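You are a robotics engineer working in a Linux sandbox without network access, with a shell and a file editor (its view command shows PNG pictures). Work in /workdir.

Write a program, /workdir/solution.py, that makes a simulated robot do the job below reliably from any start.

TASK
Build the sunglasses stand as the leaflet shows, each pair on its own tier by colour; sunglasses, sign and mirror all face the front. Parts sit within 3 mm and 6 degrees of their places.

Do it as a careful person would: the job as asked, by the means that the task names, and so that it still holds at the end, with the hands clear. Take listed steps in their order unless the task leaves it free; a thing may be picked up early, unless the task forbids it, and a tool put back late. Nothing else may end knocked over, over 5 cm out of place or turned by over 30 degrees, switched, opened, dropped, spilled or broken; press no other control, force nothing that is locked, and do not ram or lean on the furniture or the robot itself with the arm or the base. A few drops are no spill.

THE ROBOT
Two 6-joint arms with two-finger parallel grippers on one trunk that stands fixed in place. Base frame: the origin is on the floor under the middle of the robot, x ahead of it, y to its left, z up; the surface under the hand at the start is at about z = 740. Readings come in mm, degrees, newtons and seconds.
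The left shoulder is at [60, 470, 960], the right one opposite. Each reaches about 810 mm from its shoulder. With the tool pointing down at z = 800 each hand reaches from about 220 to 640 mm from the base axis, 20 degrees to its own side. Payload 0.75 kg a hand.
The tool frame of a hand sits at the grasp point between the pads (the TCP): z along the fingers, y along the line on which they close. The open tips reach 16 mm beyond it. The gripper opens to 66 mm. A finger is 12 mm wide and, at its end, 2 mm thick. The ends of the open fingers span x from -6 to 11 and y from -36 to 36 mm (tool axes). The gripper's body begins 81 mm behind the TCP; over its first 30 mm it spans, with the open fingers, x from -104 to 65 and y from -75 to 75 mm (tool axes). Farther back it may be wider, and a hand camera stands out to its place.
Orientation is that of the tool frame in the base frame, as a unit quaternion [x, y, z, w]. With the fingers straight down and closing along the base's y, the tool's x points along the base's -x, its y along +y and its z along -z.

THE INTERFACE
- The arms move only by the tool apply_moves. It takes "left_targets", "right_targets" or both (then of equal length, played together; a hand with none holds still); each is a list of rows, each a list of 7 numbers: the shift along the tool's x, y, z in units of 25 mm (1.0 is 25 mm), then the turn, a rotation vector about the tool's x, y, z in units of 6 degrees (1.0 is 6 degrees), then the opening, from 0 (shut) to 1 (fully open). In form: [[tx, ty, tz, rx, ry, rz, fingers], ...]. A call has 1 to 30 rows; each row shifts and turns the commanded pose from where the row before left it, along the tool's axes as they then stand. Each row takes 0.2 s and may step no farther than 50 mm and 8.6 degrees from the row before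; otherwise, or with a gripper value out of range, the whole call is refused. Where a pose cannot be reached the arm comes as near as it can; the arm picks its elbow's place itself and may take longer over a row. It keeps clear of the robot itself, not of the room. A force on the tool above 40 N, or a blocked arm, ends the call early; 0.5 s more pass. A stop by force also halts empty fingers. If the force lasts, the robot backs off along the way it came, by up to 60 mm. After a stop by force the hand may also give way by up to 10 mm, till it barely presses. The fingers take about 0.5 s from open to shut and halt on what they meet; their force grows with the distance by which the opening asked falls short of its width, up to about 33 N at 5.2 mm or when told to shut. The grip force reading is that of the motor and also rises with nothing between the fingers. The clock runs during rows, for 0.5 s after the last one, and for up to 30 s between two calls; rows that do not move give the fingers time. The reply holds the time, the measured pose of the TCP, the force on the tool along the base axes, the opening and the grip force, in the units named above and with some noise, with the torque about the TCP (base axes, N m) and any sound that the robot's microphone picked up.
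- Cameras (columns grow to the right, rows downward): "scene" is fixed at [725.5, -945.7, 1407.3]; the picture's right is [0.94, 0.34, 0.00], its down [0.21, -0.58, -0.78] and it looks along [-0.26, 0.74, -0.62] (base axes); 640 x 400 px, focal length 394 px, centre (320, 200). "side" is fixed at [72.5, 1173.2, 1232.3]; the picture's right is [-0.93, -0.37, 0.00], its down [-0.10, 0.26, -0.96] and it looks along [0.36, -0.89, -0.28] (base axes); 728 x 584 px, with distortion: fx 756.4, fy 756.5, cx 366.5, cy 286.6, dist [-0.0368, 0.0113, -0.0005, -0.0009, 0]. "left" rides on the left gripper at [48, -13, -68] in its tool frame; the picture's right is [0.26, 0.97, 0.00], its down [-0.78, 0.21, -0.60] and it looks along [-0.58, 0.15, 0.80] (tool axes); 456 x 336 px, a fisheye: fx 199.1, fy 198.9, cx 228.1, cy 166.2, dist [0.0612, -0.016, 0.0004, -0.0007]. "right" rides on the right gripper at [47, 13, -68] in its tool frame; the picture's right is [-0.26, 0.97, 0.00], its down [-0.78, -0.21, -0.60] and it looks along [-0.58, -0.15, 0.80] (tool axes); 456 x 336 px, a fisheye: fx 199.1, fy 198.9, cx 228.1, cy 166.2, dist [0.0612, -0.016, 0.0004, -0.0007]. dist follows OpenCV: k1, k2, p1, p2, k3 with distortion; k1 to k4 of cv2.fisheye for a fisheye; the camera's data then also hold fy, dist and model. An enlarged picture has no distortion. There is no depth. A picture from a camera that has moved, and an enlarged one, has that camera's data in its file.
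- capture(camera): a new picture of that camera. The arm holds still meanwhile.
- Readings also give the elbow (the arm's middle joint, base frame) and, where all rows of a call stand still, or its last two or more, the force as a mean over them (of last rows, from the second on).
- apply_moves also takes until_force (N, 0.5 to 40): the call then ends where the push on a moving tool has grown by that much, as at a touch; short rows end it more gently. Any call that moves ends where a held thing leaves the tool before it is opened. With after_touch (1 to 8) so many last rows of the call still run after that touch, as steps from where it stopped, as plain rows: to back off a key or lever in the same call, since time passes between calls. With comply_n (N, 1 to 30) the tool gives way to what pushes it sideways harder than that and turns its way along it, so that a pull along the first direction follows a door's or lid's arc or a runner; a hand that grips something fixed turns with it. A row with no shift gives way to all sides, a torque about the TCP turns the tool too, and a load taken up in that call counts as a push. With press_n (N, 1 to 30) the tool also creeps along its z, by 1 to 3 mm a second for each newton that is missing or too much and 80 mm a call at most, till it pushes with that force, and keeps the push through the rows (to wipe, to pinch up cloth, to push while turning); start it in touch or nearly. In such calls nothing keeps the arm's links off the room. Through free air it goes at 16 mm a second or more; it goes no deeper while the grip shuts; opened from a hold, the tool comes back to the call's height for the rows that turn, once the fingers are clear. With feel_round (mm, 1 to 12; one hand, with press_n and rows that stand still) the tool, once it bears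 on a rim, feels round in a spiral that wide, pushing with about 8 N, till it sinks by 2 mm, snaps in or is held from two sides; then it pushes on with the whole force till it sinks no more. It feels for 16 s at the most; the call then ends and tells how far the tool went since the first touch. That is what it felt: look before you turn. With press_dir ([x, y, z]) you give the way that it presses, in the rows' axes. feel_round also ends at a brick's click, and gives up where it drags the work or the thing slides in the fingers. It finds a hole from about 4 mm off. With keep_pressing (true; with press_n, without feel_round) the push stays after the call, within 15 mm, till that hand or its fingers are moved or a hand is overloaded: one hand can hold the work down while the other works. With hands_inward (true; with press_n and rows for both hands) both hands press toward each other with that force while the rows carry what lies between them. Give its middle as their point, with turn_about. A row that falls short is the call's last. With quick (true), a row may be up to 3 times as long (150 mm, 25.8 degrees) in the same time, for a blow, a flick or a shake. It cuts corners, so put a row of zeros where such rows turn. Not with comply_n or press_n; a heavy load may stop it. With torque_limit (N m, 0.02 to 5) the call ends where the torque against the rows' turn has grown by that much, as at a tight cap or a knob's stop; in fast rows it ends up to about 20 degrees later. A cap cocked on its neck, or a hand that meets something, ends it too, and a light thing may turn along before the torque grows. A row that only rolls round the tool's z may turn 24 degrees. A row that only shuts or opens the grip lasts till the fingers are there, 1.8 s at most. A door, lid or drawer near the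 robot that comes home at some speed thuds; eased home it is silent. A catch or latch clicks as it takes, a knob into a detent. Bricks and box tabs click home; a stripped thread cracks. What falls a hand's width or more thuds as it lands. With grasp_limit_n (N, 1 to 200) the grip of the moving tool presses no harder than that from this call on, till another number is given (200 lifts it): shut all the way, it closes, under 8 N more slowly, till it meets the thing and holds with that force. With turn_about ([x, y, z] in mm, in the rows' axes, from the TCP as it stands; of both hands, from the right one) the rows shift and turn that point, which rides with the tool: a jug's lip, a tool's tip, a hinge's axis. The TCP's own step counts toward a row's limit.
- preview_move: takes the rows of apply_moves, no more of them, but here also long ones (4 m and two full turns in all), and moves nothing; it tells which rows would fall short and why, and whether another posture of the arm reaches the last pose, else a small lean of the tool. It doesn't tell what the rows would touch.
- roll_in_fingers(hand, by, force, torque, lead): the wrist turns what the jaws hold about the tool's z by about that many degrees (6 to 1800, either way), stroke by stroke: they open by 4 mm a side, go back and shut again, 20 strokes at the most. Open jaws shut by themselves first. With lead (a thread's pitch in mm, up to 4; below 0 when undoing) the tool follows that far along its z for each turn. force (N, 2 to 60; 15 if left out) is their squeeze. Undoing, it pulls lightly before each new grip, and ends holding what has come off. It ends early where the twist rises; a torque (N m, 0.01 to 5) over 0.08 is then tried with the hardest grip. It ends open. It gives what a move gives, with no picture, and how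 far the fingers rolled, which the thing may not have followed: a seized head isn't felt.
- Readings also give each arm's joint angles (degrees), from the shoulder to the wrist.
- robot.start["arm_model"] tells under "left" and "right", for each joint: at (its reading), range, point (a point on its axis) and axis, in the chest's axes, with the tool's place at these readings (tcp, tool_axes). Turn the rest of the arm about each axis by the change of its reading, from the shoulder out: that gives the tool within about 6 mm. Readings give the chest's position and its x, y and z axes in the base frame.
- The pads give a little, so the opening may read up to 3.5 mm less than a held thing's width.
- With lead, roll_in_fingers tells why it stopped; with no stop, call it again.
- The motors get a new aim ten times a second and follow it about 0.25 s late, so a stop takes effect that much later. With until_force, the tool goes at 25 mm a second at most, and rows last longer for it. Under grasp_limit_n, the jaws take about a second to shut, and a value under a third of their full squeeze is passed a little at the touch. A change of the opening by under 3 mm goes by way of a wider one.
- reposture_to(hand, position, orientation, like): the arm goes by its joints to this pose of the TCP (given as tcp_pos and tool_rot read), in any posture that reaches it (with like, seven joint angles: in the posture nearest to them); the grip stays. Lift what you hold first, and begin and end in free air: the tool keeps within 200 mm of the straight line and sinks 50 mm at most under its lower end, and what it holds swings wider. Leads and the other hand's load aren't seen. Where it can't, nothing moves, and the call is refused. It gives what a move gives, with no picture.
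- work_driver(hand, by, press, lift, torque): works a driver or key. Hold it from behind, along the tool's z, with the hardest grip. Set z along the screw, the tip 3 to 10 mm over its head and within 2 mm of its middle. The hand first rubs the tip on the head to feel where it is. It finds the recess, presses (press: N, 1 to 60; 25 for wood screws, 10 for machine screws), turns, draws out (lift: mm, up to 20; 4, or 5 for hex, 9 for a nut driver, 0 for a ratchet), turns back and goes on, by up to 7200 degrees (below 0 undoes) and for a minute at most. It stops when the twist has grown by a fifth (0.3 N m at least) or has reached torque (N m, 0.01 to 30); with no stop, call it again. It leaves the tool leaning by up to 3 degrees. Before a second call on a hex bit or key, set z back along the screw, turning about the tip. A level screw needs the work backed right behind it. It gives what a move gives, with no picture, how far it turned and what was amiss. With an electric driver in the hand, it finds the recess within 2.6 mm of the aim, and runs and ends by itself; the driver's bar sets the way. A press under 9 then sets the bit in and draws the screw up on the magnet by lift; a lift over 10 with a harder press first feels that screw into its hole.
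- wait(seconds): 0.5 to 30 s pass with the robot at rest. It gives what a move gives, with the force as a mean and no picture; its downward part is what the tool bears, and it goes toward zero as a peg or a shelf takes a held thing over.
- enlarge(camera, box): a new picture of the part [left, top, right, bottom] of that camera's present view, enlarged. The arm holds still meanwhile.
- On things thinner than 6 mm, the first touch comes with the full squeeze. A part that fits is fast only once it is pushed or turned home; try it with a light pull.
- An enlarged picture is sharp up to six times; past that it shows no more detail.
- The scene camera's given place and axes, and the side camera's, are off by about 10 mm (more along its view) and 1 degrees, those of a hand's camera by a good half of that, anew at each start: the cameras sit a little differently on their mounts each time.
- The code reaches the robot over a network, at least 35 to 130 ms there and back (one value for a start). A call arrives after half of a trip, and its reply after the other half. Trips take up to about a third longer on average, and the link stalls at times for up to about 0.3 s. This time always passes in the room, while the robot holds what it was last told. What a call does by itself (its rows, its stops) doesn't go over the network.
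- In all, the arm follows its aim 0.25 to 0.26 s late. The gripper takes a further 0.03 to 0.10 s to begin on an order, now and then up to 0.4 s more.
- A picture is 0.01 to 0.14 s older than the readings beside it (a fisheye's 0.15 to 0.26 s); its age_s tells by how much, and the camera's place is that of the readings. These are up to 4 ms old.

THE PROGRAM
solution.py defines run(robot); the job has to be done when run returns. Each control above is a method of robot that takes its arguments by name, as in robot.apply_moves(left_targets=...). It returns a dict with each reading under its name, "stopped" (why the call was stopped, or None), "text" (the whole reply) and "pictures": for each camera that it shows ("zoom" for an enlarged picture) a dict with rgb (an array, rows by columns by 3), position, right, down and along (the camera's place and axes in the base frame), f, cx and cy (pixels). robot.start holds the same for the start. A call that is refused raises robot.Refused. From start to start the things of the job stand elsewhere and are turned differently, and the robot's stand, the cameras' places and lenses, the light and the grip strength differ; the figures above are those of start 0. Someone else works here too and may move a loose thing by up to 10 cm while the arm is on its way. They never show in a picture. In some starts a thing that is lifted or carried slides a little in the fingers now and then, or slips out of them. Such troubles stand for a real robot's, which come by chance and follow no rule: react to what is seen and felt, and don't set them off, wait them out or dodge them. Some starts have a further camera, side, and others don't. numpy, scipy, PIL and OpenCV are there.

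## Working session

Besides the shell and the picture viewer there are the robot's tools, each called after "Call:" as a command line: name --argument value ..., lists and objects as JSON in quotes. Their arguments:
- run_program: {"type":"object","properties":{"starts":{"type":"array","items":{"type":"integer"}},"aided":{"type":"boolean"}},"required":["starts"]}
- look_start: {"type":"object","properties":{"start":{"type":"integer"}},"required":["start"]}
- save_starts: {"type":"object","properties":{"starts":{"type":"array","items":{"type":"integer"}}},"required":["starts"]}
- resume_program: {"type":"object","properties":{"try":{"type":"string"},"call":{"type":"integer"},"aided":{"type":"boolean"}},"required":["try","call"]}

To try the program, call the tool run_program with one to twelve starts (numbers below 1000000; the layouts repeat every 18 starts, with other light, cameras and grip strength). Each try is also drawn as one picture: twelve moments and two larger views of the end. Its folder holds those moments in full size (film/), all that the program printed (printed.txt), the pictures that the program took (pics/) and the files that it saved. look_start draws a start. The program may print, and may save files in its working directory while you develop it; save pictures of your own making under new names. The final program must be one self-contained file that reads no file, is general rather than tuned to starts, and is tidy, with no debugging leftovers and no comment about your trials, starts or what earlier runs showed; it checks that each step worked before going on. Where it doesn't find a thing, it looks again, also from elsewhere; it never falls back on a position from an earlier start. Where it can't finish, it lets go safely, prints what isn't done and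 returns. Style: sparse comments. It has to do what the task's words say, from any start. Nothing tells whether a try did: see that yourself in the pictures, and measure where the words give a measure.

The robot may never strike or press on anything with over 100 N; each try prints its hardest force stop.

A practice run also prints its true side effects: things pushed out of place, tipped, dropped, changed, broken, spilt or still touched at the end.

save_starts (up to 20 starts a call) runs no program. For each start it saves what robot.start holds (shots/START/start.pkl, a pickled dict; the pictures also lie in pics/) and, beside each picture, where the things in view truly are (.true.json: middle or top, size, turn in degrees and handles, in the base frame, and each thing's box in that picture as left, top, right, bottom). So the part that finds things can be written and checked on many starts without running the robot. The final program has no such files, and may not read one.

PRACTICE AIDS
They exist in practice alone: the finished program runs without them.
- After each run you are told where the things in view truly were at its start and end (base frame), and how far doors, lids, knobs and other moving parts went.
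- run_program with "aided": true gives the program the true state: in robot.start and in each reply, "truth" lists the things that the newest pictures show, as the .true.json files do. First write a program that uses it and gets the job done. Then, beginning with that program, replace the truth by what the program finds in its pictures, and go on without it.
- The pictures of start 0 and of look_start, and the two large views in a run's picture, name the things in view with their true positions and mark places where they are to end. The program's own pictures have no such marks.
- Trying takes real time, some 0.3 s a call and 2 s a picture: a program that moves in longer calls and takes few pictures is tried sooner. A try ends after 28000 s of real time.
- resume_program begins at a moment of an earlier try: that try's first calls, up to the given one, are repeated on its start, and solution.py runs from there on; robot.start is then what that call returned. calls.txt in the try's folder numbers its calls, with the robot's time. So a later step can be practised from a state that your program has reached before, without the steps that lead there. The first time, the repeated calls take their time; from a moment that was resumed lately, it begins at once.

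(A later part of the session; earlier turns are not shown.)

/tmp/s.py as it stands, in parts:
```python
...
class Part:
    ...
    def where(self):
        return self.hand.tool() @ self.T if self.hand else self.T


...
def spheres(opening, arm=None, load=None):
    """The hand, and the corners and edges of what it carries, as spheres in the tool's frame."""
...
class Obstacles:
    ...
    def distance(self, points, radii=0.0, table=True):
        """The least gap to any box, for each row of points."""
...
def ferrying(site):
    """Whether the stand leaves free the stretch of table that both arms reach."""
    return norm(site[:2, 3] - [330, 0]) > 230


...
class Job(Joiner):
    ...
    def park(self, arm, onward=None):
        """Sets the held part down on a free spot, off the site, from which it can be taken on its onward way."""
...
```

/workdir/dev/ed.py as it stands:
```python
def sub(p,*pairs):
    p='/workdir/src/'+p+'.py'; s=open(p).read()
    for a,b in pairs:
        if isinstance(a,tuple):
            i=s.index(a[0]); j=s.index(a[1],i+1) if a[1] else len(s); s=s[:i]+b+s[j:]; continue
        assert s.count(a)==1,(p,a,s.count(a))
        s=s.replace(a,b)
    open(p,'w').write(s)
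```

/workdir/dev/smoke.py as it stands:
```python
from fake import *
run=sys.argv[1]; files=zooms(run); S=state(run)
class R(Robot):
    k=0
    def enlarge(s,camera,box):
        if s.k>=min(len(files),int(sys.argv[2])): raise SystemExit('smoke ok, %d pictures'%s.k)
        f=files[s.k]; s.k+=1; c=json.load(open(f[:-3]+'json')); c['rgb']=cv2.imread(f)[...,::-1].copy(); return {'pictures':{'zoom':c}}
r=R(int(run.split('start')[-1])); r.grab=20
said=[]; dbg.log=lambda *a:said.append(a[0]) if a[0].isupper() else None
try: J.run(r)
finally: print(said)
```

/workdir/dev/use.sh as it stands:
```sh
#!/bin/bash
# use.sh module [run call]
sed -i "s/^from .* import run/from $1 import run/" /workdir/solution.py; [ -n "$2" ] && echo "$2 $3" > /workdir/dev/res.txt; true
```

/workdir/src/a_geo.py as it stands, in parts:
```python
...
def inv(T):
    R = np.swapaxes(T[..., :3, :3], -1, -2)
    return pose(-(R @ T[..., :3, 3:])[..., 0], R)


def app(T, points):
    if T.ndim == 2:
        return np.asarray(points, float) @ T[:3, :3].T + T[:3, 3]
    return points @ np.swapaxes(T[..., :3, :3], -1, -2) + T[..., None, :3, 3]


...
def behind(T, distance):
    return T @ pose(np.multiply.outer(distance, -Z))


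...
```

```bash
cd /workdir; grep -n "PASS\|STOP\|TROUBLE" runs/044_start262/log.txt | cut -c1-200; n=$(grep -n "STOP" runs/044_start262/log.txt | head -1 | cut -d: -f1); sed -n "$((n-25)),$((n+5))p" runs/044_start262/log.txt | cut -c1-260; echo; cat runs/04[134]_start*/log.txt runs/03[78]_start*/log.txt | grep "PASS" | awk '{for(i=1;i<=NF;i++) if($i=="gap") print $(i+1)}' | sort -n | uniq -c
```

```text
59: 166 PASS sign left 268 gap 20.0 [333.8 -22.7 995. ] at [ 0.  0. 19.]
66: 202 PASS sign right 162 gap 23.0 [ 341.2  -10.  1098.6] at [-26.   -2.5   9. ]
73: 227 PASS sign left 44 gap 9.0 [287.5 -31.5 993.6] at [ 0.  0. 19.]
441: 728 TROUBLE the grooved bar has slid in the fingers 
443: 731 PASS grooved bar left 63 gap 9.0 [ 297.9   -5.8 1028.9] at [0. 0. 9.]
451: 752 STOP stopped in row 5 (left hand): the force on the tool passed its limit at 40 N (the readings are from after the stop) (hand on the other arm); the commanded pose is now the measured one []
452: 752 TROUBLE the left arm was stopped on its way 
495: 840 PASS pink sunglasses left 17 gap 26.0 [ 355.2  -14.3 1106.3] at [ 3.5  0.  31. ]
605:1051 PASS mirror left 161 gap 37.0 [ 291.2   14.  1133.4] at [ 0.   2.5 -6. ]
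614:1069 TROUBLE the fingers missed the mirror 
616:1071 PASS mirror left 162 gap 27.0 [ 358.8 -116.6 1141. ] at [38.  0. 22.]
626:1094 PASS mirror right 59 gap 21.0 [ 327.9  132.4 1126.7] at [ 0.  0. 50.]
 712   carry T [-1.  -0.8 -0.2 -0.1  0.   0.1] [-3.9 -3.4  1.6]
 712   home -0.2
 713   tenon 0.84
 713   try 0 True [0. 0.] [-0.3 -0.1]
 716 L122 r tbar[0.67 0.63 0.94 n255 s0.7] beam[0.54 0.52 0.99 n127 s0.6] post[0.63 0.43 0.95 n84 s1.0] !tbar[0.00 0.00 0.00 n0 s0.0] beam[0.45 0.46 0.94 n131 s0.4] post[0.67 0.43 0.75 n39 s0.4] yellow[0.76 0.54 0.82 n133 s0.5]
 717   RESULT temple bar True 0.67 0.69 [-0.7 -0.2 -0.4  0.3 -0.1  0.5]
 717   tenon 0.95
 718 CHECKPOINT 477 grooved bar
 719 GRASP grooved bar left 101 [611.5  12.9 739.8] tilt -45.0 skew 35 at [0. 0. 9.]
 723 L123 l gbar[0.68 0.67 0.98 n441 s0.7]
 725 L124 l gbar[0.62 0.34 0.98 n465 s1.0]
 725   at grip [1.4 0.4 0.7]
 726   width 23.4 24
 728   wider grooved bar False 0.35 272
 728 L125 l gbar[0.60 0.54 0.88 n227 s1.3]
 728 TROUBLE the grooved bar has slid in the fingers 
 731 CHECKPOINT 489 grooved bar
 731 PASS grooved bar left 63 gap 9.0 [ 297.9   -5.8 1028.9] at [0. 0. 9.]
 735 L126 l gbar[0.57 0.48 0.82 n205 s0.3] tbar[0.66 0.58 0.97 n84 s0.7] beam[0.48 0.48 0.93 n87 s2.0] !post[0.66 0.54 0.93 n17 s1.3] tbar[0.56 0.52 0.98 n145 s0.8] !teal[0.00 0.00 0.00 n0 s0.0] beam[0.63 0.44 0.95 n110 s1.0]
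 740 L127 r gbar[0.61 0.58 0.76 n405 s0.3] tbar[0.76 0.51 0.96 n64 s0.5] !tbar[0.00 0.00 0.00 n0 s0.0] !tbar[0.00 0.00 0.00 n0 s0.0] !post[0.00 0.00 0.00 n0 s0.0] pink[0.51 0.43 0.83 n110 s0.6]
 742 L128 r gbar[0.61 0.58 0.81 n396 s0.4] tbar[0.58 0.49 0.94 n60 s0.2] !tbar[0.43 0.44 0.75 n19 s0.0] !beam[0.00 0.00 0.00 n0 s0.0] !tbar[0.68 0.50 0.75 n23 s1.1] !beam[0.00 0.00 0.00 n0 s0.0] !post[0.00 0.00 0.00 n0 s0.0]
 744   at grip [-0.2 -0.8  1.5]
 745   at grip [-0.6 -0.3  0.2]
 749   width 25.3 24
 752   REPLY stopped in row 5 (left hand): the force on the tool passed its limit at 40 N (the readings are from after the stop) (hand on the other arm); the commanded pose is now the measured one | left joints allow a turn about the tool's z of: [220.0, -120.
 752 STOP stopped in row 5 (left hand): the force on the tool passed its limit at 40 N (the readings are from after the stop) (hand on the other arm); the commanded pose is now the measured one []
 752 TROUBLE the left arm was stopped on its way 
 753 CHECKPOINT 503 grooved bar
 761 L129 r gbar[0.60 0.57 0.88 n395 s1.7] beam[0.41 0.33 0.98 n188 s1.0] !post[0.00 0.00 0.00 n0 s0.0] tbar[0.77 0.65 0.93 n114 s0.9] teal[0.59 0.57 0.82 n285 s0.7] gbar[0.46 0.43 0.63 n91 s0.5] !beam[0.00 0.00 0.00 n0 s0.0]
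 763   carry   [11.4 17.1  7.1  1.2 -1.5  0.9] [-7.  -5.4 -1.8]
 765   carry   [ 9.8 12.   6.8  0.5 -1.3  0.5] [0.6 1.7 1.9]

      2 9.0
      1 17.0
      5 18.0
      6 19.0
      6 20.0
      4 21.0
      1 22.0
      1 23.0
      4 24.0
      7 25.0
      5 26.0
      5 27.0
      1 28.0
      1 32.0
      1 33.0
      1 34.0
      2 37.0
      1 41.0
      1 42.0
      1 46.0
```

```bash
cd /workdir/dev; python - <<'EOF'
from ed import sub
sub('i_hands',
("""        grips, own = GRIPS[part.kind], spheres(giver.wide, giver)
        own = Obstacles([], (app(inv(part.T), own[:, :3]), own[:, 3]), ROOM[:0])
        hands = np.array([spheres(opening, taker) for opening in grips.openings])
        gaps = own.distance(app(behind(grips.poses, np.array([[0], [20], [45]])), hands[..., :3]), hands[..., 3]).min(0)
        costs = np.where((gaps > 7) & (grips.skews == 0), costs + 2 * np.maximum(25 - gaps, 0), np.inf)
""",
"""        grips, own = GRIPS[part.kind], np.vstack([spheres(w, giver) for w in np.linspace(giver.width, giver.wide, 3)])
        own = Obstacles([], (app(inv(part.T), own[:, :3]), own[:, 3]), ROOM[:0])
        hands, shut = (np.array([spheres(w, taker) for w in widths]) for widths in (grips.openings, grips.widths))
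        gaps = np.min([own.distance(app(behind(grips.poses, back), balls[..., :3]), balls[..., 3])
                       for back, balls in ((0, shut), (0, hands), (20, hands), (45, hands))], 0)
        costs = np.where((gaps > 9) & (grips.skews == 0), costs + 3 * np.maximum(22 - gaps, 0), np.inf)
"""))
sub('j_job',
("def detours(kind, placing, ferry):","def detours(kind, placing, ferry, restage):"),
("np.where(grips.upright, retaken + RESTAGE, np.inf)","np.where(grips.upright, retaken + restage, np.inf)"),
("""        grips, ferry = GRIPS[kind], ferrying(self.site)
        for _ in range(10):""","""        grips, ferry, restage = GRIPS[kind], ferrying(self.site), RESTAGE
        for _ in range(10):"""),
("detours(kind, placing, ferry)\n            onward","detours(kind, placing, ferry, restage)\n            onward"),
("""                self.park(arm, np.minimum(placing, passed))
""","""                self.park(arm, np.minimum(placing, passed))
                restage += 2 * RESTAGE
"""))
EOF
grep -n "def behind" -A6 ../src/a_geo.py; grep -n "PARK\|GRASP yellow\|TROUBLE\|CHECKPOINT" ../runs/044_start259/log.txt | sed -n 10,70p | cut -c1-170
```

```text
70:def behind(T, distance):
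71-    return T @ pose(np.multiply.outer(distance, -Z))
72-
73-
74-def nudge(x):
75-    return pose(x[:3], rot(x[3:]))
76-
166: 366 CHECKPOINT 203 temple bar
178: 382 CHECKPOINT 217 enter
191: 393 CHECKPOINT 229 grooved bar
204: 410 CHECKPOINT 244 enter
212: 416 CHECKPOINT 251 enter
223: 426 CHECKPOINT 261 yellow sunglasses
224: 426 GRASP yellow sunglasses left 27 [318.5 269.6 740.1] tilt 0.0 skew 0 at [ 3.5  0.  29.5]
232: 439 PARK yellow sunglasses [310.9 278.9] 154 25.0 363.0
239: 447 GRASP yellow sunglasses left 82 [313.6 276.5 740. ] tilt 0.0 skew 0 at [ 3.5  0.  29.5]
247: 459 PARK yellow sunglasses [332.8 290.3] 154 50.0 370.0
253: 468 GRASP yellow sunglasses left 27 [333.5 290.5 740. ] tilt 0.0 skew 0 at [ 3.5  0.  29.5]
262: 479 PARK yellow sunglasses [332.4 302.3] 154 8.0 444.0
268: 489 GRASP yellow sunglasses left 192 [334.7 300.  740. ] tilt 0.0 skew 0 at [-3.5  0.  29.5]
276: 500 PARK yellow sunglasses [335.9 312.7] 154 6.0 446.0
281: 506 GRASP yellow sunglasses left 27 [337.2 312.2 740. ] tilt 0.0 skew 0 at [ 3.5  0.  29.5]
289: 518 PARK yellow sunglasses [339.2 322.1] 154 46.0 393.0
296: 527 TROUBLE no way to bring the yellow sunglasses 
297: 529 CHECKPOINT 342 yellow sunglasses
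298: 529 GRASP yellow sunglasses left 195 [340.6 320.7 740. ] tilt 9.0 skew 0 at [-3.5  0.  29.5]
306: 544 PARK yellow sunglasses [326.  330.1] 154 37.0 401.0
312: 553 GRASP yellow sunglasses left 85 [328.1 329.1 740. ] tilt 9.0 skew 0 at [ 3.5  0.  29.5]
320: 562 PARK yellow sunglasses [308.3 331.4] 154 4.0 400.0
326: 570 GRASP yellow sunglasses left 30 [308.8 331.  740. ] tilt 9.0 skew 0 at [ 3.5  0.  29.5]
334: 581 PARK yellow sunglasses [309.9 333.3] 154 2.0 449.0
341: 589 GRASP yellow sunglasses left 33 [311.8 331.7 740. ] tilt 18.0 skew 0 at [ 3.5  0.  29.5]
351: 598 PARK yellow sunglasses [309.6 320.2] 154 28.0 398.0
357: 606 GRASP yellow sunglasses left 27 [310.6 319.6 740. ] tilt -0.0 skew 0 at [ 3.5  0.  29.5]
366: 615 PARK yellow sunglasses [329.7 308.8] 154 24.0 427.0
372: 624 TROUBLE no way to bring the yellow sunglasses 
373: 626 CHECKPOINT 422 yellow sunglasses
374: 627 GRASP yellow sunglasses left 143 [332.9 307.8 740. ] tilt 18.0 skew 0 at [-3.5  0.  29.5]
384: 636 PARK yellow sunglasses [333.9 312.7] 154 3.0 448.0
391: 644 GRASP yellow sunglasses left 33 [334.3 313.2 740. ] tilt 18.0 skew 0 at [ 3.5  0.  29.5]
402: 654 PARK yellow sunglasses [331.4 298.1] 154 15.0 431.0
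408: 660 GRASP yellow sunglasses left 82 [331.  298.1 740. ] tilt 0.0 skew 0 at [ 3.5  0.  29.5]
415: 670 PARK yellow sunglasses [331.2 299.1] 154 43.0 388.0
420: 678 GRASP yellow sunglasses left 134 [332.7 297.6 740. ] tilt -9.0 skew 0 at [-3.5  0.  29.5]
428: 688 PARK yellow sunglasses [341.7 283.5] 156 39.0 397.0
434: 699 GRASP yellow sunglasses left 30 [343.  282.3 740. ] tilt 9.0 skew 0 at [ 3.5  0.  29.5]
443: 709 PARK yellow sunglasses [344.8 279. ] 154 3.0 432.0
450: 721 TROUBLE no way to bring the yellow sunglasses 
451: 723 CHECKPOINT 504 yellow sunglasses
452: 723 GRASP yellow sunglasses left 140 [347.1 276.2 740. ] tilt 9.0 skew 0 at [-3.5  0.  29.5]
461: 736 PARK yellow sunglasses [346.3 277.1] 154 10.0 429.0
467: 748 GRASP yellow sunglasses left 27 [346.6 276.6 740. ] tilt -0.0 skew 0 at [ 3.5  0.  29.5]
475: 760 PARK yellow sunglasses [357.9 280. ] 154 12.0 429.0
482: 772 GRASP yellow sunglasses left 195 [357.6 279.7 739.9] tilt 9.0 skew 0 at [-3.5  0.  29.5]
489: 784 PARK yellow sunglasses [358.7 276.1] 154 14.0 427.0
494: 794 GRASP yellow sunglasses left 33 [359.8 275.  740. ] tilt 18.0 skew 0 at [ 3.5  0.  29.5]
503: 808 PARK yellow sunglasses [359.  289.1] 154 9.0 442.0
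509: 820 GRASP yellow sunglasses left 137 [359.  289.4 740. ] tilt -0.0 skew 0 at [-3.5  0.  29.5]
517: 831 PARK yellow sunglasses [350.2 292.8] 154 59.0 385.0
523: 844 TROUBLE no way to bring the yellow sunglasses 
524: 845 CHECKPOINT 584 yellow sunglasses
525: 845 GRASP yellow sunglasses left 88 [350.8 294.1 740. ] tilt 18.0 skew 0 at [ 3.5  0.  29.5]
535: 860 PARK yellow sunglasses [368.4 315.1] 155 52.0 399.0
540: 869 GRASP yellow sunglasses left 143 [371.6 314.8 740. ] tilt 18.0 skew 0 at [-3.5  0.  29.5]
550: 885 PARK yellow sunglasses [362.2 317.8] 154 -3.0 454.0
557: 893 GRASP yellow sunglasses left 189 [362.3 318.  740. ] tilt -9.0 skew 0 at [-3.5  0.  29.5]
564: 902 PARK yellow sunglasses [352.1 309.5] 156 17.0 434.0
569: 909 GRASP yellow sunglasses left 30 [354.8 308.6 740. ] tilt 9.0 skew 0 at [ 3.5  0.  29.5]
```

```bash
cd /workdir; dev/use.sh res 044_start259 261; cd dev; (OMP_NUM_THREADS=1 timeout 500 python fake.py "[7,16,10]" 2>&1 | tail -8)
```

```text
7 cpu 46 robot 1116 picks 28 [ 450. -170.]  {'no free way for the right arm'} siL9 (beR0) (gbR0) (poR-9) plR-45 siL36 PASS siR-27 beR0 tbR0 gbR0 yeL36 PASS yeR36 poR0 beR0 tbR0 gbR-36 teR0 poR9 beR0 tbR9 (gbR45s) gbR0 (piR-18s) piR9 poR27 ! caR18 miL27 PASS miR-27
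16 cpu 44 robot 1086 picks 25 [360. -20.]   (teL0) (poR0) plR27 siL36 PASS siR-27 beR0 tbR18 gbR36 yeL27 poL0 beR9 tbR27 gbR-36 teL36 poR9 beR18 (tbR45s) tbR36 (gbR-36s) gbR0 piL-54 poR-18 caR45 miL9 PASS miR72
10 cpu 44 robot 1080 picks 26 [348.  88.]   (teL0) (piL0) plR18 plL0 siL18 beR18 tbR9 gbR27 yeL0 poL9 beR18 tbR9 gbR27 teL0 poR27 beR27 (tbR45s) tbR18 (gbL45s) gbL0 piL0 poR36 caR54 miL45 PASS miR-126 PASS miL18
```

Call:
resume_program --try "044_start259" --call 261

```text
start 259: the program ran to its end; ended at 1161 s after 467 calls; force stops 0; side effects: none; picture: runs/045_start259/film.png
truly, at the start (base frame, mm): stand plinth middle [631.0, -99.0, 777.0], turned 0.0 degrees; tier beam middle [372.0, -220.0, 752.0], turned 117.0 degrees; grooved bar middle [505.0, -247.0, 747.0], turned -95.0 degrees; temple bar middle [474.0, -511.0, 748.0], turned -86.0 degrees; show sunglasses middle [316.0, 268.0, 762.0], turned -91.0 degrees; stand post middle [386.0, -18.0, 786.0], turned -110.0 degrees; tier beam middle [373.0, -322.0, 752.0], turned -91.0 degrees; grooved bar middle [680.0, -246.0, 747.0], turned 167.0 degrees; temple bar middle [545.0, -482.0, 748.0], turned -84.0 degrees; show sunglasses middle [290.0, 37.0, 761.0], turned -95.0 degrees; stand post middle [315.0, -115.0, 786.0], turned -159.0 degrees; tier beam middle [371.0, -382.0, 752.0], turned -100.0 degrees; grooved bar middle [732.0, -401.0, 747.0], turned 123.0 degrees; temple bar middle [593.0, -470.0, 748.0], turned -90.0 degrees; show sunglasses middle [441.0, 94.0, 763.0], turned -78.0 degrees; stand post middle [518.0, -110.0, 786.0], turned -57.0 degrees
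truly, at the end (base frame, mm): stand plinth middle [497.0, -181.0, 777.0], turned 0.0 degrees; tier beam middle [497.0, -155.0, 944.0], turned -180.0 degrees; grooved bar middle [496.0, -219.0, 795.0], turned -1.0 degrees; temple bar middle [498.0, -90.0, 796.0], turned -1.0 degrees; show sunglasses middle [497.0, -219.0, 820.0], turned -1.0 degrees; stand post middle [497.0, -154.0, 1002.0], turned 0.0 degrees; tier beam middle [497.0, -154.0, 866.0], turned 1.0 degrees; grooved bar middle [498.0, -219.0, 873.0], turned 180.0 degrees; temple bar middle [497.0, -90.0, 952.0], turned -179.0 degrees; show sunglasses middle [498.0, -219.0, 897.0], turned -1.0 degrees; stand post middle [497.0, -155.0, 924.0], turned 0.0 degrees; tier beam middle [497.0, -155.0, 788.0], turned 179.0 degrees; grooved bar middle [498.0, -219.0, 951.0], turned -180.0 degrees; temple bar middle [496.0, -89.0, 874.0], turned 0.0 degrees; show sunglasses middle [498.0, -220.0, 977.0], turned 0.0 degrees; stand post middle [497.0, -155.0, 846.0], turned 180.0 degrees
```

```bash
cd /workdir; dev/use.sh j_job; cd dev; OMP_NUM_THREADS=1 python smoke.py 037_start220 25 2>&1 | tail -2; cat ../solution.py
```

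```text
['MOUNT', 'MOUNT', 'IDENTIFY']
smoke ok, 25 pictures
import os, sys
os.environ['OMP_NUM_THREADS']=os.environ['OPENBLAS_NUM_THREADS']='1'
sys.path[:0]=['/workdir/src','/workdir/dev']
from j_job import run
```

Call:
run_program --starts '[271,272,273,274,275,276,277,278,279,280,281,282]'

```text
start 271: the program ran to its end; ended at 1085 s after 679 calls; force stops 0; side effects: none; picture: runs/046_start271/film.png
truly, at the start (base frame, mm): stand plinth middle [457.0, -35.0, 777.0], turned -68.0 degrees; tier beam middle [362.0, -155.0, 752.0], turned -90.0 degrees; grooved bar middle [639.0, -50.0, 747.0], turned 102.0 degrees; temple bar middle [485.0, -416.0, 748.0], turned -87.0 degrees; show sunglasses middle [395.0, 404.0, 762.0], turned -99.0 degrees; stand post middle [347.0, 148.0, 786.0], turned 27.0 degrees; tier beam middle [346.0, -204.0, 752.0], turned -92.0 degrees; grooved bar middle [611.0, -197.0, 747.0], turned -65.0 degrees; temple bar middle [543.0, -392.0, 748.0], turned -83.0 degrees; show sunglasses middle [293.0, 115.0, 761.0], turned -82.0 degrees; stand post middle [292.0, -48.0, 786.0], turned 99.0 degrees; tier beam middle [352.0, -417.0, 752.0], turned 19.0 degrees; grooved bar middle [728.0, -383.0, 747.0], turned -138.0 degrees; temple bar middle [603.0, -357.0, 748.0], turned -85.0 degrees; show sunglasses middle [519.0, 185.0, 763.0], turned -113.0 degrees; stand post middle [414.0, -270.0, 786.0], turned 14.0 degrees
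truly, at the end (base frame, mm): stand plinth middle [345.0, -79.0, 777.0], turned -69.0 degrees; tier beam middle [370.0, -70.0, 866.0], turned 110.0 degrees; grooved bar middle [308.0, -91.0, 951.0], turned -70.0 degrees; temple bar middle [430.0, -47.0, 796.0], turned -70.0 degrees; show sunglasses middle [309.0, -91.0, 820.0], turned -68.0 degrees; stand post middle [369.0, -69.0, 1002.0], turned 110.0 degrees; tier beam middle [370.0, -69.0, 788.0], turned 110.0 degrees; grooved bar middle [309.0, -92.0, 873.0], turned -70.0 degrees; temple bar middle [430.0, -47.0, 952.0], turned -70.0 degrees; show sunglasses middle [310.0, -93.0, 897.0], turned -70.0 degrees; stand post middle [369.0, -69.0, 924.0], turned -70.0 degrees; tier beam middle [369.0, -69.0, 944.0], turned 110.0 degrees; grooved bar middle [308.0, -92.0, 795.0], turned -69.0 degrees; temple bar middle [431.0, -48.0, 874.0], turned 110.0 degrees; show sunglasses middle [308.0, -90.0, 977.0], turned -70.0 degrees; stand post middle [369.0, -70.0, 846.0], turned -70.0 degrees
Setback: the right arm was stopped on its way
Setback: the yellow sunglasses does not show in the hand
Setback: the right arm was stopped
Setback: the grooved bar has slid in the fingers

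start 272: the program ran to its end; ended at 1100 s after 720 calls; force stops 0; side effects: none; picture: runs/046_start272/film.png
truly, at the start (base frame, mm): stand plinth middle [575.0, 31.0, 777.0], turned -87.0 degrees; tier beam middle [355.0, -136.0, 752.0], turned -88.0 degrees; grooved bar middle [422.0, -77.0, 747.0], turned 8.0 degrees; temple bar middle [424.0, -443.0, 748.0], turned 143.0 degrees; show sunglasses middle [351.0, 404.0, 762.0], turned -92.0 degrees; stand post middle [343.0, -11.0, 786.0], turned -112.0 degrees; tier beam middle [458.0, -213.0, 752.0], turned -88.0 degrees; grooved bar middle [681.0, -124.0, 747.0], turned 33.0 degrees; temple bar middle [549.0, -373.0, 748.0], turned -99.0 degrees; show sunglasses middle [377.0, 244.0, 761.0], turned -110.0 degrees; stand post middle [576.0, -183.0, 786.0], turned 165.0 degrees; tier beam middle [345.0, -270.0, 752.0], turned -86.0 degrees; grooved bar middle [710.0, -245.0, 747.0], turned -112.0 degrees; temple bar middle [715.0, -427.0, 748.0], turned -38.0 degrees; show sunglasses middle [521.0, 191.0, 763.0], turned -65.0 degrees; stand post middle [516.0, -126.0, 786.0], turned 3.0 degrees
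truly, at the end (base frame, mm): stand plinth middle [367.0, -11.0, 777.0], turned -97.0 degrees; tier beam middle [393.0, -14.0, 944.0], turned -98.0 degrees; grooved bar middle [329.0, -6.0, 795.0], turned 83.0 degrees; temple bar middle [457.0, -23.0, 874.0], turned 82.0 degrees; show sunglasses middle [329.0, -6.0, 820.0], turned -98.0 degrees; stand post middle [392.0, -14.0, 846.0], turned 82.0 degrees; tier beam middle [393.0, -15.0, 788.0], turned -98.0 degrees; grooved bar middle [328.0, -5.0, 951.0], turned 82.0 degrees; temple bar middle [457.0, -24.0, 796.0], turned -97.0 degrees; show sunglasses middle [329.0, -5.0, 897.0], turned -97.0 degrees; stand post middle [392.0, -14.0, 1002.0], turned -98.0 degrees; tier beam middle [393.0, -14.0, 866.0], turned 82.0 degrees; grooved bar middle [329.0, -5.0, 873.0], turned -98.0 degrees; temple bar middle [457.0, -22.0, 952.0], turned 82.0 degrees; show sunglasses middle [329.0, -6.0, 977.0], turned -98.0 degrees; stand post middle [393.0, -14.0, 924.0], turned -98.0 degrees
Setback: the grooved bar is not where it was

start 273: the program ran to its end; ended at 1263 s after 783 calls; force stops 0; side effects: none; picture: runs/046_start273/film.png
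truly, at the start (base frame, mm): stand plinth middle [459.0, -16.0, 777.0], turned 180.0 degrees; tier beam middle [396.0, -148.0, 752.0], turned -82.0 degrees; grooved bar middle [627.0, -50.0, 747.0], turned 169.0 degrees; temple bar middle [500.0, -380.0, 748.0], turned -90.0 degrees; show sunglasses middle [378.0, 393.0, 762.0], turned -109.0 degrees; stand post middle [358.0, -73.0, 786.0], turned 174.0 degrees; tier beam middle [351.0, -256.0, 752.0], turned -102.0 degrees; grooved bar middle [611.0, -187.0, 747.0], turned -175.0 degrees; temple bar middle [557.0, -356.0, 748.0], turned -81.0 degrees; show sunglasses middle [286.0, 226.0, 761.0], turned -98.0 degrees; stand post middle [331.0, 33.0, 786.0], turned -171.0 degrees; tier beam middle [378.0, -432.0, 752.0], turned -46.0 degrees; grooved bar middle [679.0, -264.0, 747.0], turned 18.0 degrees; temple bar middle [712.0, -411.0, 748.0], turned -64.0 degrees; show sunglasses middle [444.0, 180.0, 763.0], turned -107.0 degrees; stand post middle [285.0, -65.0, 786.0], turned 30.0 degrees
truly, at the end (base frame, mm): stand plinth middle [459.0, -16.0, 777.0], turned -180.0 degrees; tier beam middle [459.0, -41.0, 944.0], turned 1.0 degrees; grooved bar middle [458.0, 23.0, 795.0], turned 0.0 degrees; temple bar middle [460.0, -106.0, 796.0], turned 1.0 degrees; show sunglasses middle [459.0, 23.0, 820.0], turned -179.0 degrees; stand post middle [459.0, -42.0, 924.0], turned -179.0 degrees; tier beam middle [459.0, -42.0, 866.0], turned -179.0 degrees; grooved bar middle [458.0, 23.0, 951.0], turned -179.0 degrees; temple bar middle [460.0, -107.0, 874.0], turned 1.0 degrees; show sunglasses middle [457.0, 23.0, 897.0], turned -178.0 degrees; stand post middle [459.0, -42.0, 1002.0], turned -179.0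 degrees; tier beam middle [459.0, -41.0, 788.0], turned -179.0 degrees; grooved bar middle [457.0, 23.0, 873.0], turned 1.0 degrees; temple bar middle [460.0, -106.0, 952.0], turned 0.0 degrees; show sunglasses middle [458.0, 22.0, 977.0], turned -179.0 degrees; stand post middle [459.0, -42.0, 846.0], turned 1.0 degrees
Setback: the post has slid in the fingers
Setback: the grooved bar does not show in the hand

start 274: the program ran to its end; ended at 1081 s after 745 calls; force stops 0; side effects: none; picture: runs/046_start274/film.png
truly, at the start (base frame, mm): stand plinth middle [375.0, -9.0, 777.0], turned 8.0 degrees; tier beam middle [387.0, -160.0, 752.0], turned -88.0 degrees; grooved bar middle [640.0, -299.0, 747.0], turned -172.0 degrees; temple bar middle [478.0, -367.0, 748.0], turned -96.0 degrees; show sunglasses middle [334.0, 369.0, 762.0], turned -70.0 degrees; stand post middle [643.0, -19.0, 786.0], turned -37.0 degrees; tier beam middle [361.0, -215.0, 752.0], turned -92.0 degrees; grooved bar middle [562.0, -137.0, 747.0], turned -100.0 degrees; temple bar middle [539.0, -361.0, 748.0], turned -93.0 degrees; show sunglasses middle [263.0, 210.0, 761.0], turned -91.0 degrees; stand post middle [499.0, -14.0, 786.0], turned 167.0 degrees; tier beam middle [357.0, -282.0, 752.0], turned -105.0 degrees; grooved bar middle [678.0, -448.0, 747.0], turned -144.0 degrees; temple bar middle [668.0, -163.0, 748.0], turned 75.0 degrees; show sunglasses middle [442.0, 168.0, 763.0], turned -62.0 degrees; stand post middle [302.0, -363.0, 786.0], turned -68.0 degrees
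truly, at the end (base frame, mm): stand plinth middle [329.0, 42.0, 777.0], turned 9.0 degrees; tier beam middle [325.0, 73.0, 868.0], turned -172.0 degrees; grooved bar middle [640.0, -299.0, 747.0], turned -172.0 degrees; temple bar middle [316.0, 131.0, 796.0], turned 9.0 degrees; show sunglasses middle [334.0, 2.0, 820.0], turned 9.0 degrees; stand post middle [643.0, -19.0, 786.0], turned -37.0 degrees; tier beam middle [361.0, -215.0, 752.0], turned -92.0 degrees; grooved bar middle [334.0, 3.0, 795.0], turned -172.0 degrees; temple bar middle [320.0, 126.0, 875.0], turned 10.0 degrees; show sunglasses middle [488.0, 441.0, 761.0], turned 84.0 degrees; stand post middle [499.0, -14.0, 786.0], turned 167.0 degrees; tier beam middle [325.0, 67.0, 788.0], turned 8.0 degrees; grooved bar middle [678.0, -448.0, 747.0], turned -144.0 degrees; temple bar middle [668.0, -163.0, 748.0], turned 75.0 degrees; show sunglasses middle [442.0, 168.0, 763.0], turned -62.0 degrees; stand post middle [325.0, 72.0, 849.0], turned -171.0 degrees
Setback: the temple bar does not go in
Setback: the fingers missed the temple bar
Setback: the temple bar has gone
Not done: not found: temple bar. Still to fit: temple bar, grooved bar, teal sunglasses, post, beam, temple bar, grooved bar, pink sunglasses, post, cap, mirror.

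start 275: the program ran to its end; ended at 1040 s after 616 calls; force stops 0; side effects: none; picture: runs/046_start275/film.png
truly, at the start (base frame, mm): stand plinth middle [452.0, -144.0, 777.0], turned -87.0 degrees; tier beam middle [361.0, -264.0, 752.0], turned -91.0 degrees; grooved bar middle [406.0, -506.0, 747.0], turned 164.0 degrees; temple bar middle [498.0, -359.0, 748.0], turned 81.0 degrees; show sunglasses middle [301.0, 279.0, 762.0], turned -112.0 degrees; stand post middle [399.0, 79.0, 786.0], turned 148.0 degrees; tier beam middle [362.0, -313.0, 752.0], turned -90.0 degrees; grooved bar middle [630.0, -65.0, 747.0], turned -27.0 degrees; temple bar middle [700.0, -233.0, 748.0], turned 110.0 degrees; show sunglasses middle [314.0, 106.0, 761.0], turned -93.0 degrees; stand post middle [349.0, -20.0, 786.0], turned 127.0 degrees; tier beam middle [361.0, -391.0, 752.0], turned -98.0 degrees; grooved bar middle [573.0, -402.0, 747.0], turned 106.0 degrees; temple bar middle [756.0, -525.0, 748.0], turned -71.0 degrees; show sunglasses middle [548.0, 73.0, 763.0], turned -110.0 degrees; stand post middle [292.0, -211.0, 786.0], turned 94.0 degrees
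truly, at the end (base frame, mm): stand plinth middle [345.0, -78.0, 777.0], turned -89.0 degrees; tier beam middle [371.0, -78.0, 866.0], turned 91.0 degrees; grooved bar middle [307.0, -78.0, 795.0], turned -89.0 degrees; temple bar middle [437.0, -76.0, 796.0], turned -91.0 degrees; show sunglasses middle [307.0, -78.0, 820.0], turned -89.0 degrees; stand post middle [371.0, -77.0, 1002.0], turned 91.0 degrees; tier beam middle [371.0, -77.0, 944.0], turned 91.0 degrees; grooved bar middle [306.0, -79.0, 951.0], turned 91.0 degrees; temple bar middle [436.0, -75.0, 952.0], turned 91.0 degrees; show sunglasses middle [307.0, -79.0, 897.0], turned -88.0 degrees; stand post middle [371.0, -77.0, 924.0], turned 91.0 degrees; tier beam middle [372.0, -78.0, 788.0], turned 91.0 degrees; grooved bar middle [306.0, -79.0, 873.0], turned -89.0 degrees; temple bar middle [436.0, -76.0, 874.0], turned 90.0 degrees; show sunglasses middle [306.0, -79.0, 977.0], turned -89.0 degrees; stand post middle [371.0, -78.0, 846.0], turned 91.0 degrees

start 276: the program ran to its end; ended at 1326 s after 897 calls; force stops 0; side effects: none; picture: runs/046_start276/film.png
truly, at the start (base frame, mm): stand plinth middle [466.0, -90.0, 777.0], turned -1.0 degrees; tier beam middle [411.0, -246.0, 752.0], turned -91.0 degrees; grooved bar middle [582.0, -186.0, 747.0], turned -89.0 degrees; temple bar middle [715.0, -421.0, 748.0], turned 10.0 degrees; show sunglasses middle [346.0, 261.0, 762.0], turned -113.0 degrees; stand post middle [605.0, 79.0, 786.0], turned -52.0 degrees; tier beam middle [726.0, -235.0, 752.0], turned 1.0 degrees; grooved bar middle [491.0, -472.0, 747.0], turned 106.0 degrees; temple bar middle [581.0, -475.0, 748.0], turned -82.0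 degrees; show sunglasses middle [368.0, 54.0, 761.0], turned -80.0 degrees; stand post middle [334.0, -66.0, 786.0], turned -79.0 degrees; tier beam middle [349.0, -471.0, 752.0], turned -176.0 degrees; grooved bar middle [644.0, -300.0, 747.0], turned -96.0 degrees; temple bar middle [703.0, -526.0, 748.0], turned 26.0 degrees; show sunglasses middle [505.0, 133.0, 763.0], turned -124.0 degrees; stand post middle [325.0, -186.0, 786.0], turned 43.0 degrees
truly, at the end (base frame, mm): stand plinth middle [333.0, 24.0, 777.0], turned -1.0 degrees; tier beam middle [333.0, 49.0, 866.0], turned 178.0 degrees; grooved bar middle [331.0, -16.0, 873.0], turned 178.0 degrees; temple bar middle [336.0, 115.0, 952.0], turned -1.0 degrees; show sunglasses middle [331.0, -15.0, 820.0], turned -2.0 degrees; stand post middle [333.0, 50.0, 1002.0], turned -3.0 degrees; tier beam middle [333.0, 50.0, 944.0], turned -3.0 degrees; grooved bar middle [331.0, -16.0, 795.0], turned -2.0 degrees; temple bar middle [335.0, 114.0, 874.0], turned -2.0 degrees; show sunglasses middle [330.0, -16.0, 897.0], turned -2.0 degrees; stand post middle [333.0, 50.0, 924.0], turned -3.0 degrees; tier beam middle [333.0, 50.0, 788.0], turned 178.0 degrees; grooved bar middle [330.0, -14.0, 951.0], turned 177.0 degrees; temple bar middle [335.0, 115.0, 796.0], turned -2.0 degrees; show sunglasses middle [330.0, -14.0, 977.0], turned -3.0 degrees; stand post middle [333.0, 50.0, 846.0], turned 178.0 degrees
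Setback: the temple bar does not go in
Setback: the temple bar does not go in

start 277: the program ran to its end; ended at 1261 s after 796 calls; force stops 0; side effects: none; picture: runs/046_start277/film.png
truly, at the start (base frame, mm): stand plinth middle [631.0, -99.0, 777.0], turned 0.0 degrees; tier beam middle [372.0, -220.0, 752.0], turned 117.0 degrees; grooved bar middle [505.0, -247.0, 747.0], turned -95.0 degrees; temple bar middle [474.0, -511.0, 748.0], turned -86.0 degrees; show sunglasses middle [316.0, 268.0, 762.0], turned -91.0 degrees; stand post middle [386.0, -18.0, 786.0], turned -110.0 degrees; tier beam middle [373.0, -322.0, 752.0], turned -91.0 degrees; grooved bar middle [680.0, -246.0, 747.0], turned 167.0 degrees; temple bar middle [545.0, -482.0, 748.0], turned -84.0 degrees; show sunglasses middle [290.0, 37.0, 761.0], turned -95.0 degrees; stand post middle [315.0, -115.0, 786.0], turned -159.0 degrees; tier beam middle [371.0, -382.0, 752.0], turned -100.0 degrees; grooved bar middle [732.0, -401.0, 747.0], turned 123.0 degrees; temple bar middle [593.0, -470.0, 748.0], turned -90.0 degrees; show sunglasses middle [441.0, 94.0, 763.0], turned -78.0 degrees; stand post middle [518.0, -110.0, 786.0], turned -57.0 degrees
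truly, at the end (base frame, mm): stand plinth middle [500.0, -178.0, 777.0], turned 0.0 degrees; tier beam middle [500.0, -153.0, 944.0], turned 180.0 degrees; grooved bar middle [499.0, -217.0, 795.0], turned 179.0 degrees; temple bar middle [500.0, -88.0, 796.0], turned 179.0 degrees; show sunglasses middle [499.0, -216.0, 820.0], turned -1.0 degrees; stand post middle [500.0, -152.0, 1002.0], turned 0.0 degrees; tier beam middle [500.0, -152.0, 788.0], turned 0.0 degrees; grooved bar middle [499.0, -217.0, 873.0], turned -180.0 degrees; temple bar middle [500.0, -88.0, 952.0], turned 180.0 degrees; show sunglasses middle [499.0, -216.0, 897.0], turned 0.0 degrees; stand post middle [500.0, -152.0, 924.0], turned 0.0 degrees; tier beam middle [500.0, -152.0, 866.0], turned 0.0 degrees; grooved bar middle [500.0, -217.0, 951.0], turned 180.0 degrees; temple bar middle [500.0, -88.0, 874.0], turned 0.0 degrees; show sunglasses middle [500.0, -217.0, 977.0], turned 0.0 degrees; stand post middle [500.0, -153.0, 846.0], turned 0.0 degrees

start 278: the program ran to its end; ended at 1056 s after 691 calls; force stops 0; side effects: none; picture: runs/046_start278/film.png
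truly, at the start (base frame, mm): stand plinth middle [494.0, -95.0, 777.0], turned -176.0 degrees; tier beam middle [362.0, -255.0, 752.0], turned -90.0 degrees; grooved bar middle [319.0, -543.0, 747.0], turned 175.0 degrees; temple bar middle [453.0, -523.0, 748.0], turned 86.0 degrees; show sunglasses middle [334.0, 280.0, 762.0], turned -87.0 degrees; stand post middle [525.0, 82.0, 786.0], turned 18.0 degrees; tier beam middle [343.0, -309.0, 752.0], turned 92.0 degrees; grooved bar middle [339.0, -169.0, 747.0], turned -8.0 degrees; temple bar middle [551.0, -475.0, 748.0], turned -120.0 degrees; show sunglasses middle [290.0, 56.0, 761.0], turned -80.0 degrees; stand post middle [356.0, 51.0, 786.0], turned -37.0 degrees; tier beam middle [367.0, -373.0, 752.0], turned -84.0 degrees; grooved bar middle [648.0, -117.0, 747.0], turned 142.0 degrees; temple bar middle [719.0, -310.0, 748.0], turned 79.0 degrees; show sunglasses middle [482.0, 100.0, 763.0], turned -86.0 degrees; stand post middle [315.0, -448.0, 786.0], turned -160.0 degrees
truly, at the end (base frame, mm): stand plinth middle [324.0, -107.0, 777.0], turned -177.0 degrees; tier beam middle [325.0, -133.0, 944.0], turned 3.0 degrees; grooved bar middle [321.0, -68.0, 873.0], turned 3.0 degrees; temple bar middle [329.0, -197.0, 874.0], turned -177.0 degrees; show sunglasses middle [322.0, -68.0, 820.0], turned -176.0 degrees; stand post middle [326.0, -133.0, 1002.0], turned 3.0 degrees; tier beam middle [325.0, -133.0, 866.0], turned -176.0 degrees; grooved bar middle [322.0, -69.0, 795.0], turned 3.0 degrees; temple bar middle [329.0, -198.0, 796.0], turned 3.0 degrees; show sunglasses middle [322.0, -68.0, 897.0], turned -177.0 degrees; stand post middle [326.0, -133.0, 924.0], turned -176.0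 degrees; tier beam middle [325.0, -133.0, 788.0], turned 3.0 degrees; grooved bar middle [322.0, -68.0, 951.0], turned 3.0 degrees; temple bar middle [329.0, -197.0, 952.0], turned 3.0 degrees; show sunglasses middle [322.0, -69.0, 977.0], turned -177.0 degrees; stand post middle [326.0, -133.0, 846.0], turned -176.0 degrees
Setback: the beam does not show in the hand

start 279: the program ran to its end; ended at 1124 s after 683 calls; force stops 0; side effects: none; picture: runs/046_start279/film.png
truly, at the start (base frame, mm): stand plinth middle [577.0, 121.0, 777.0], turned -5.0 degrees; tier beam middle [353.0, -58.0, 752.0], turned -92.0 degrees; grooved bar middle [432.0, 80.0, 747.0], turned 1.0 degrees; temple bar middle [433.0, -279.0, 748.0], turned 123.0 degrees; show sunglasses middle [298.0, 454.0, 762.0], turned -87.0 degrees; stand post middle [404.0, 168.0, 786.0], turned -15.0 degrees; tier beam middle [366.0, -119.0, 752.0], turned -93.0 degrees; grooved bar middle [535.0, -68.0, 747.0], turned -57.0 degrees; temple bar middle [538.0, -395.0, 748.0], turned -2.0 degrees; show sunglasses middle [289.0, 288.0, 761.0], turned -101.0 degrees; stand post middle [607.0, 331.0, 786.0], turned 134.0 degrees; tier beam middle [362.0, -171.0, 752.0], turned -90.0 degrees; grooved bar middle [619.0, -71.0, 747.0], turned 90.0 degrees; temple bar middle [698.0, -133.0, 748.0], turned -114.0 degrees; show sunglasses middle [444.0, 289.0, 763.0], turned -89.0 degrees; stand post middle [318.0, 22.0, 786.0], turned -161.0 degrees
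truly, at the end (base frame, mm): stand plinth middle [577.0, 121.0, 777.0], turned -5.0 degrees; tier beam middle [579.0, 147.0, 788.0], turned -5.0 degrees; grooved bar middle [573.0, 82.0, 795.0], turned -5.0 degrees; temple bar middle [584.0, 212.0, 796.0], turned 175.0 degrees; show sunglasses middle [574.0, 84.0, 820.0], turned -5.0 degrees; stand post middle [579.0, 147.0, 846.0], turned 174.0 degrees; tier beam middle [579.0, 147.0, 866.0], turned -6.0 degrees; grooved bar middle [573.0, 83.0, 873.0], turned -5.0 degrees; temple bar middle [586.0, 212.0, 874.0], turned 174.0 degrees; show sunglasses middle [574.0, 84.0, 897.0], turned -5.0 degrees; stand post middle [580.0, 147.0, 924.0], turned 175.0 degrees; tier beam middle [580.0, 146.0, 944.0], turned -5.0 degrees; grooved bar middle [574.0, 82.0, 951.0], turned 174.0 degrees; temple bar middle [586.0, 211.0, 952.0], turned -5.0 degrees; show sunglasses middle [574.0, 83.0, 977.0], turned -5.0 degrees; stand post middle [579.0, 146.0, 1002.0], turned -5.0 degrees
Setback: the right arm was stopped on its way

start 280: the program ran to its end; ended at 1240 s after 785 calls; force stops 0; side effects: none; picture: runs/046_start280/film.png
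truly, at the start (base frame, mm): stand plinth middle [446.0, -86.0, 777.0], turned 87.0 degrees; tier beam middle [322.0, -506.0, 752.0], turned 133.0 degrees; grooved bar middle [617.0, 12.0, 747.0], turned -88.0 degrees; temple bar middle [449.0, -490.0, 748.0], turned -79.0 degrees; show sunglasses middle [459.0, 312.0, 762.0], turned -119.0 degrees; stand post middle [519.0, 113.0, 786.0], turned 148.0 degrees; tier beam middle [354.0, -302.0, 752.0], turned -93.0 degrees; grooved bar middle [378.0, -217.0, 747.0], turned -151.0 degrees; temple bar middle [522.0, -430.0, 748.0], turned -99.0 degrees; show sunglasses middle [307.0, 133.0, 761.0], turned -98.0 degrees; stand post middle [609.0, -156.0, 786.0], turned 87.0 degrees; tier beam middle [344.0, -360.0, 752.0], turned -82.0 degrees; grooved bar middle [535.0, -242.0, 747.0], turned 57.0 degrees; temple bar middle [733.0, -438.0, 748.0], turned 72.0 degrees; show sunglasses middle [446.0, 115.0, 763.0], turned -98.0 degrees; stand post middle [300.0, -138.0, 786.0], turned -74.0 degrees
truly, at the end (base frame, mm): stand plinth middle [446.0, -86.0, 777.0], turned 87.0 degrees; tier beam middle [421.0, -84.0, 944.0], turned -92.0 degrees; grooved bar middle [485.0, -87.0, 951.0], turned -92.0 degrees; temple bar middle [356.0, -82.0, 874.0], turned 88.0 degrees; show sunglasses middle [485.0, -87.0, 820.0], turned 88.0 degrees; stand post middle [421.0, -84.0, 1002.0], turned 87.0 degrees; tier beam middle [420.0, -85.0, 866.0], turned 88.0 degrees; grooved bar middle [485.0, -87.0, 873.0], turned 88.0 degrees; temple bar middle [355.0, -82.0, 796.0], turned 88.0 degrees; show sunglasses middle [484.0, -87.0, 897.0], turned 88.0 degrees; stand post middle [421.0, -84.0, 924.0], turned 87.0 degrees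; tier beam middle [420.0, -85.0, 788.0], turned 87.0 degrees; grooved bar middle [486.0, -88.0, 795.0], turned 87.0 degrees; temple bar middle [356.0, -82.0, 952.0], turned 88.0 degrees; show sunglasses middle [486.0, -87.0, 977.0], turned 88.0 degrees; stand post middle [420.0, -85.0, 846.0], turned -93.0 degrees
Setback: the sign does not show in the hand

start 281: the program ran to its end; ended at 1077 s after 684 calls; force stops 0; side effects: none; picture: runs/046_start281/film.png
truly, at the start (base frame, mm): stand plinth middle [499.0, 5.0, 777.0], turned -5.0 degrees; tier beam middle [347.0, -132.0, 752.0], turned 95.0 degrees; grooved bar middle [507.0, -197.0, 747.0], turned -83.0 degrees; temple bar middle [666.0, -130.0, 748.0], turned 54.0 degrees; show sunglasses middle [358.0, 385.0, 762.0], turned -103.0 degrees; stand post middle [352.0, 82.0, 786.0], turned 33.0 degrees; tier beam middle [371.0, -212.0, 752.0], turned -90.0 degrees; grooved bar middle [740.0, -292.0, 747.0], turned -159.0 degrees; temple bar middle [533.0, -406.0, 748.0], turned -98.0 degrees; show sunglasses middle [344.0, 205.0, 761.0], turned -109.0 degrees; stand post middle [382.0, 14.0, 786.0], turned -33.0 degrees; tier beam middle [357.0, -265.0, 752.0], turned -92.0 degrees; grooved bar middle [329.0, -371.0, 747.0], turned 29.0 degrees; temple bar middle [750.0, -377.0, 748.0], turned -3.0 degrees; show sunglasses middle [499.0, 196.0, 763.0], turned -90.0 degrees; stand post middle [284.0, 45.0, 786.0], turned -11.0 degrees
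truly, at the end (base frame, mm): stand plinth middle [330.0, 32.0, 777.0], turned -7.0 degrees; tier beam middle [333.0, 57.0, 788.0], turned -6.0 degrees; grooved bar middle [326.0, -7.0, 795.0], turned 174.0 degrees; temple bar middle [341.0, 122.0, 874.0], turned -7.0 degrees; show sunglasses middle [325.0, -6.0, 820.0], turned -7.0 degrees; stand post middle [334.0, 58.0, 1002.0], turned -7.0 degrees; tier beam middle [334.0, 58.0, 866.0], turned 173.0 degrees; grooved bar middle [327.0, -6.0, 951.0], turned 173.0 degrees; temple bar middle [340.0, 122.0, 796.0], turned 173.0 degrees; show sunglasses middle [328.0, -6.0, 897.0], turned -6.0 degrees; stand post middle [334.0, 58.0, 924.0], turned -7.0 degrees; tier beam middle [334.0, 58.0, 944.0], turned 174.0 degrees; grooved bar middle [326.0, -6.0, 873.0], turned 174.0 degrees; temple bar middle [341.0, 122.0, 952.0], turned 174.0 degrees; show sunglasses middle [328.0, -6.0, 977.0], turned -7.0 degrees; stand post middle [333.0, 58.0, 846.0], turned 174.0 degrees

start 282: the program ran to its end; ended at 961 s after 600 calls; force stops 0; side effects: none; picture: runs/046_start282/film.png
truly, at the start (base frame, mm): stand plinth middle [438.0, 26.0, 777.0], turned 86.0 degrees; tier beam middle [400.0, -105.0, 752.0], turned -109.0 degrees; grooved bar middle [557.0, -194.0, 747.0], turned 118.0 degrees; temple bar middle [485.0, -370.0, 748.0], turned -90.0 degrees; show sunglasses middle [299.0, 370.0, 762.0], turned -118.0 degrees; stand post middle [393.0, 344.0, 786.0], turned 103.0 degrees; tier beam middle [364.0, -203.0, 752.0], turned -80.0 degrees; grooved bar middle [689.0, -271.0, 747.0], turned -149.0 degrees; temple bar middle [549.0, -370.0, 748.0], turned -88.0 degrees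; show sunglasses middle [303.0, 149.0, 761.0], turned -83.0 degrees; stand post middle [578.0, -76.0, 786.0], turned -132.0 degrees; tier beam middle [343.0, -377.0, 752.0], turned 168.0 degrees; grooved bar middle [600.0, 65.0, 747.0], turned 46.0 degrees; temple bar middle [657.0, -406.0, 748.0], turned -45.0 degrees; show sunglasses middle [449.0, 186.0, 763.0], turned -90.0 degrees; stand post middle [281.0, -66.0, 786.0], turned 25.0 degrees
truly, at the end (base frame, mm): stand plinth middle [352.0, 64.0, 777.0], turned 88.0 degrees; tier beam middle [327.0, 65.0, 866.0], turned 87.0 degrees; grooved bar middle [391.0, 62.0, 795.0], turned 87.0 degrees; temple bar middle [262.0, 68.0, 874.0], turned -92.0 degrees; show sunglasses middle [391.0, 62.0, 820.0], turned 87.0 degrees; stand post middle [326.0, 65.0, 846.0], turned 87.0 degrees; tier beam middle [327.0, 65.0, 788.0], turned -93.0 degrees; grooved bar middle [391.0, 62.0, 873.0], turned -92.0 degrees; temple bar middle [262.0, 68.0, 796.0], turned -92.0 degrees; show sunglasses middle [391.0, 63.0, 897.0], turned 88.0 degrees; stand post middle [327.0, 65.0, 924.0], turned -93.0 degrees; tier beam middle [327.0, 65.0, 944.0], turned 88.0 degrees; grooved bar middle [392.0, 62.0, 951.0], turned 87.0 degrees; temple bar middle [262.0, 67.0, 952.0], turned 87.0 degrees; show sunglasses middle [392.0, 62.0, 977.0], turned 88.0 degrees; stand post middle [327.0, 65.0, 1002.0], turned -93.0 degrees
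Setback: the sign does not show in the hand
```

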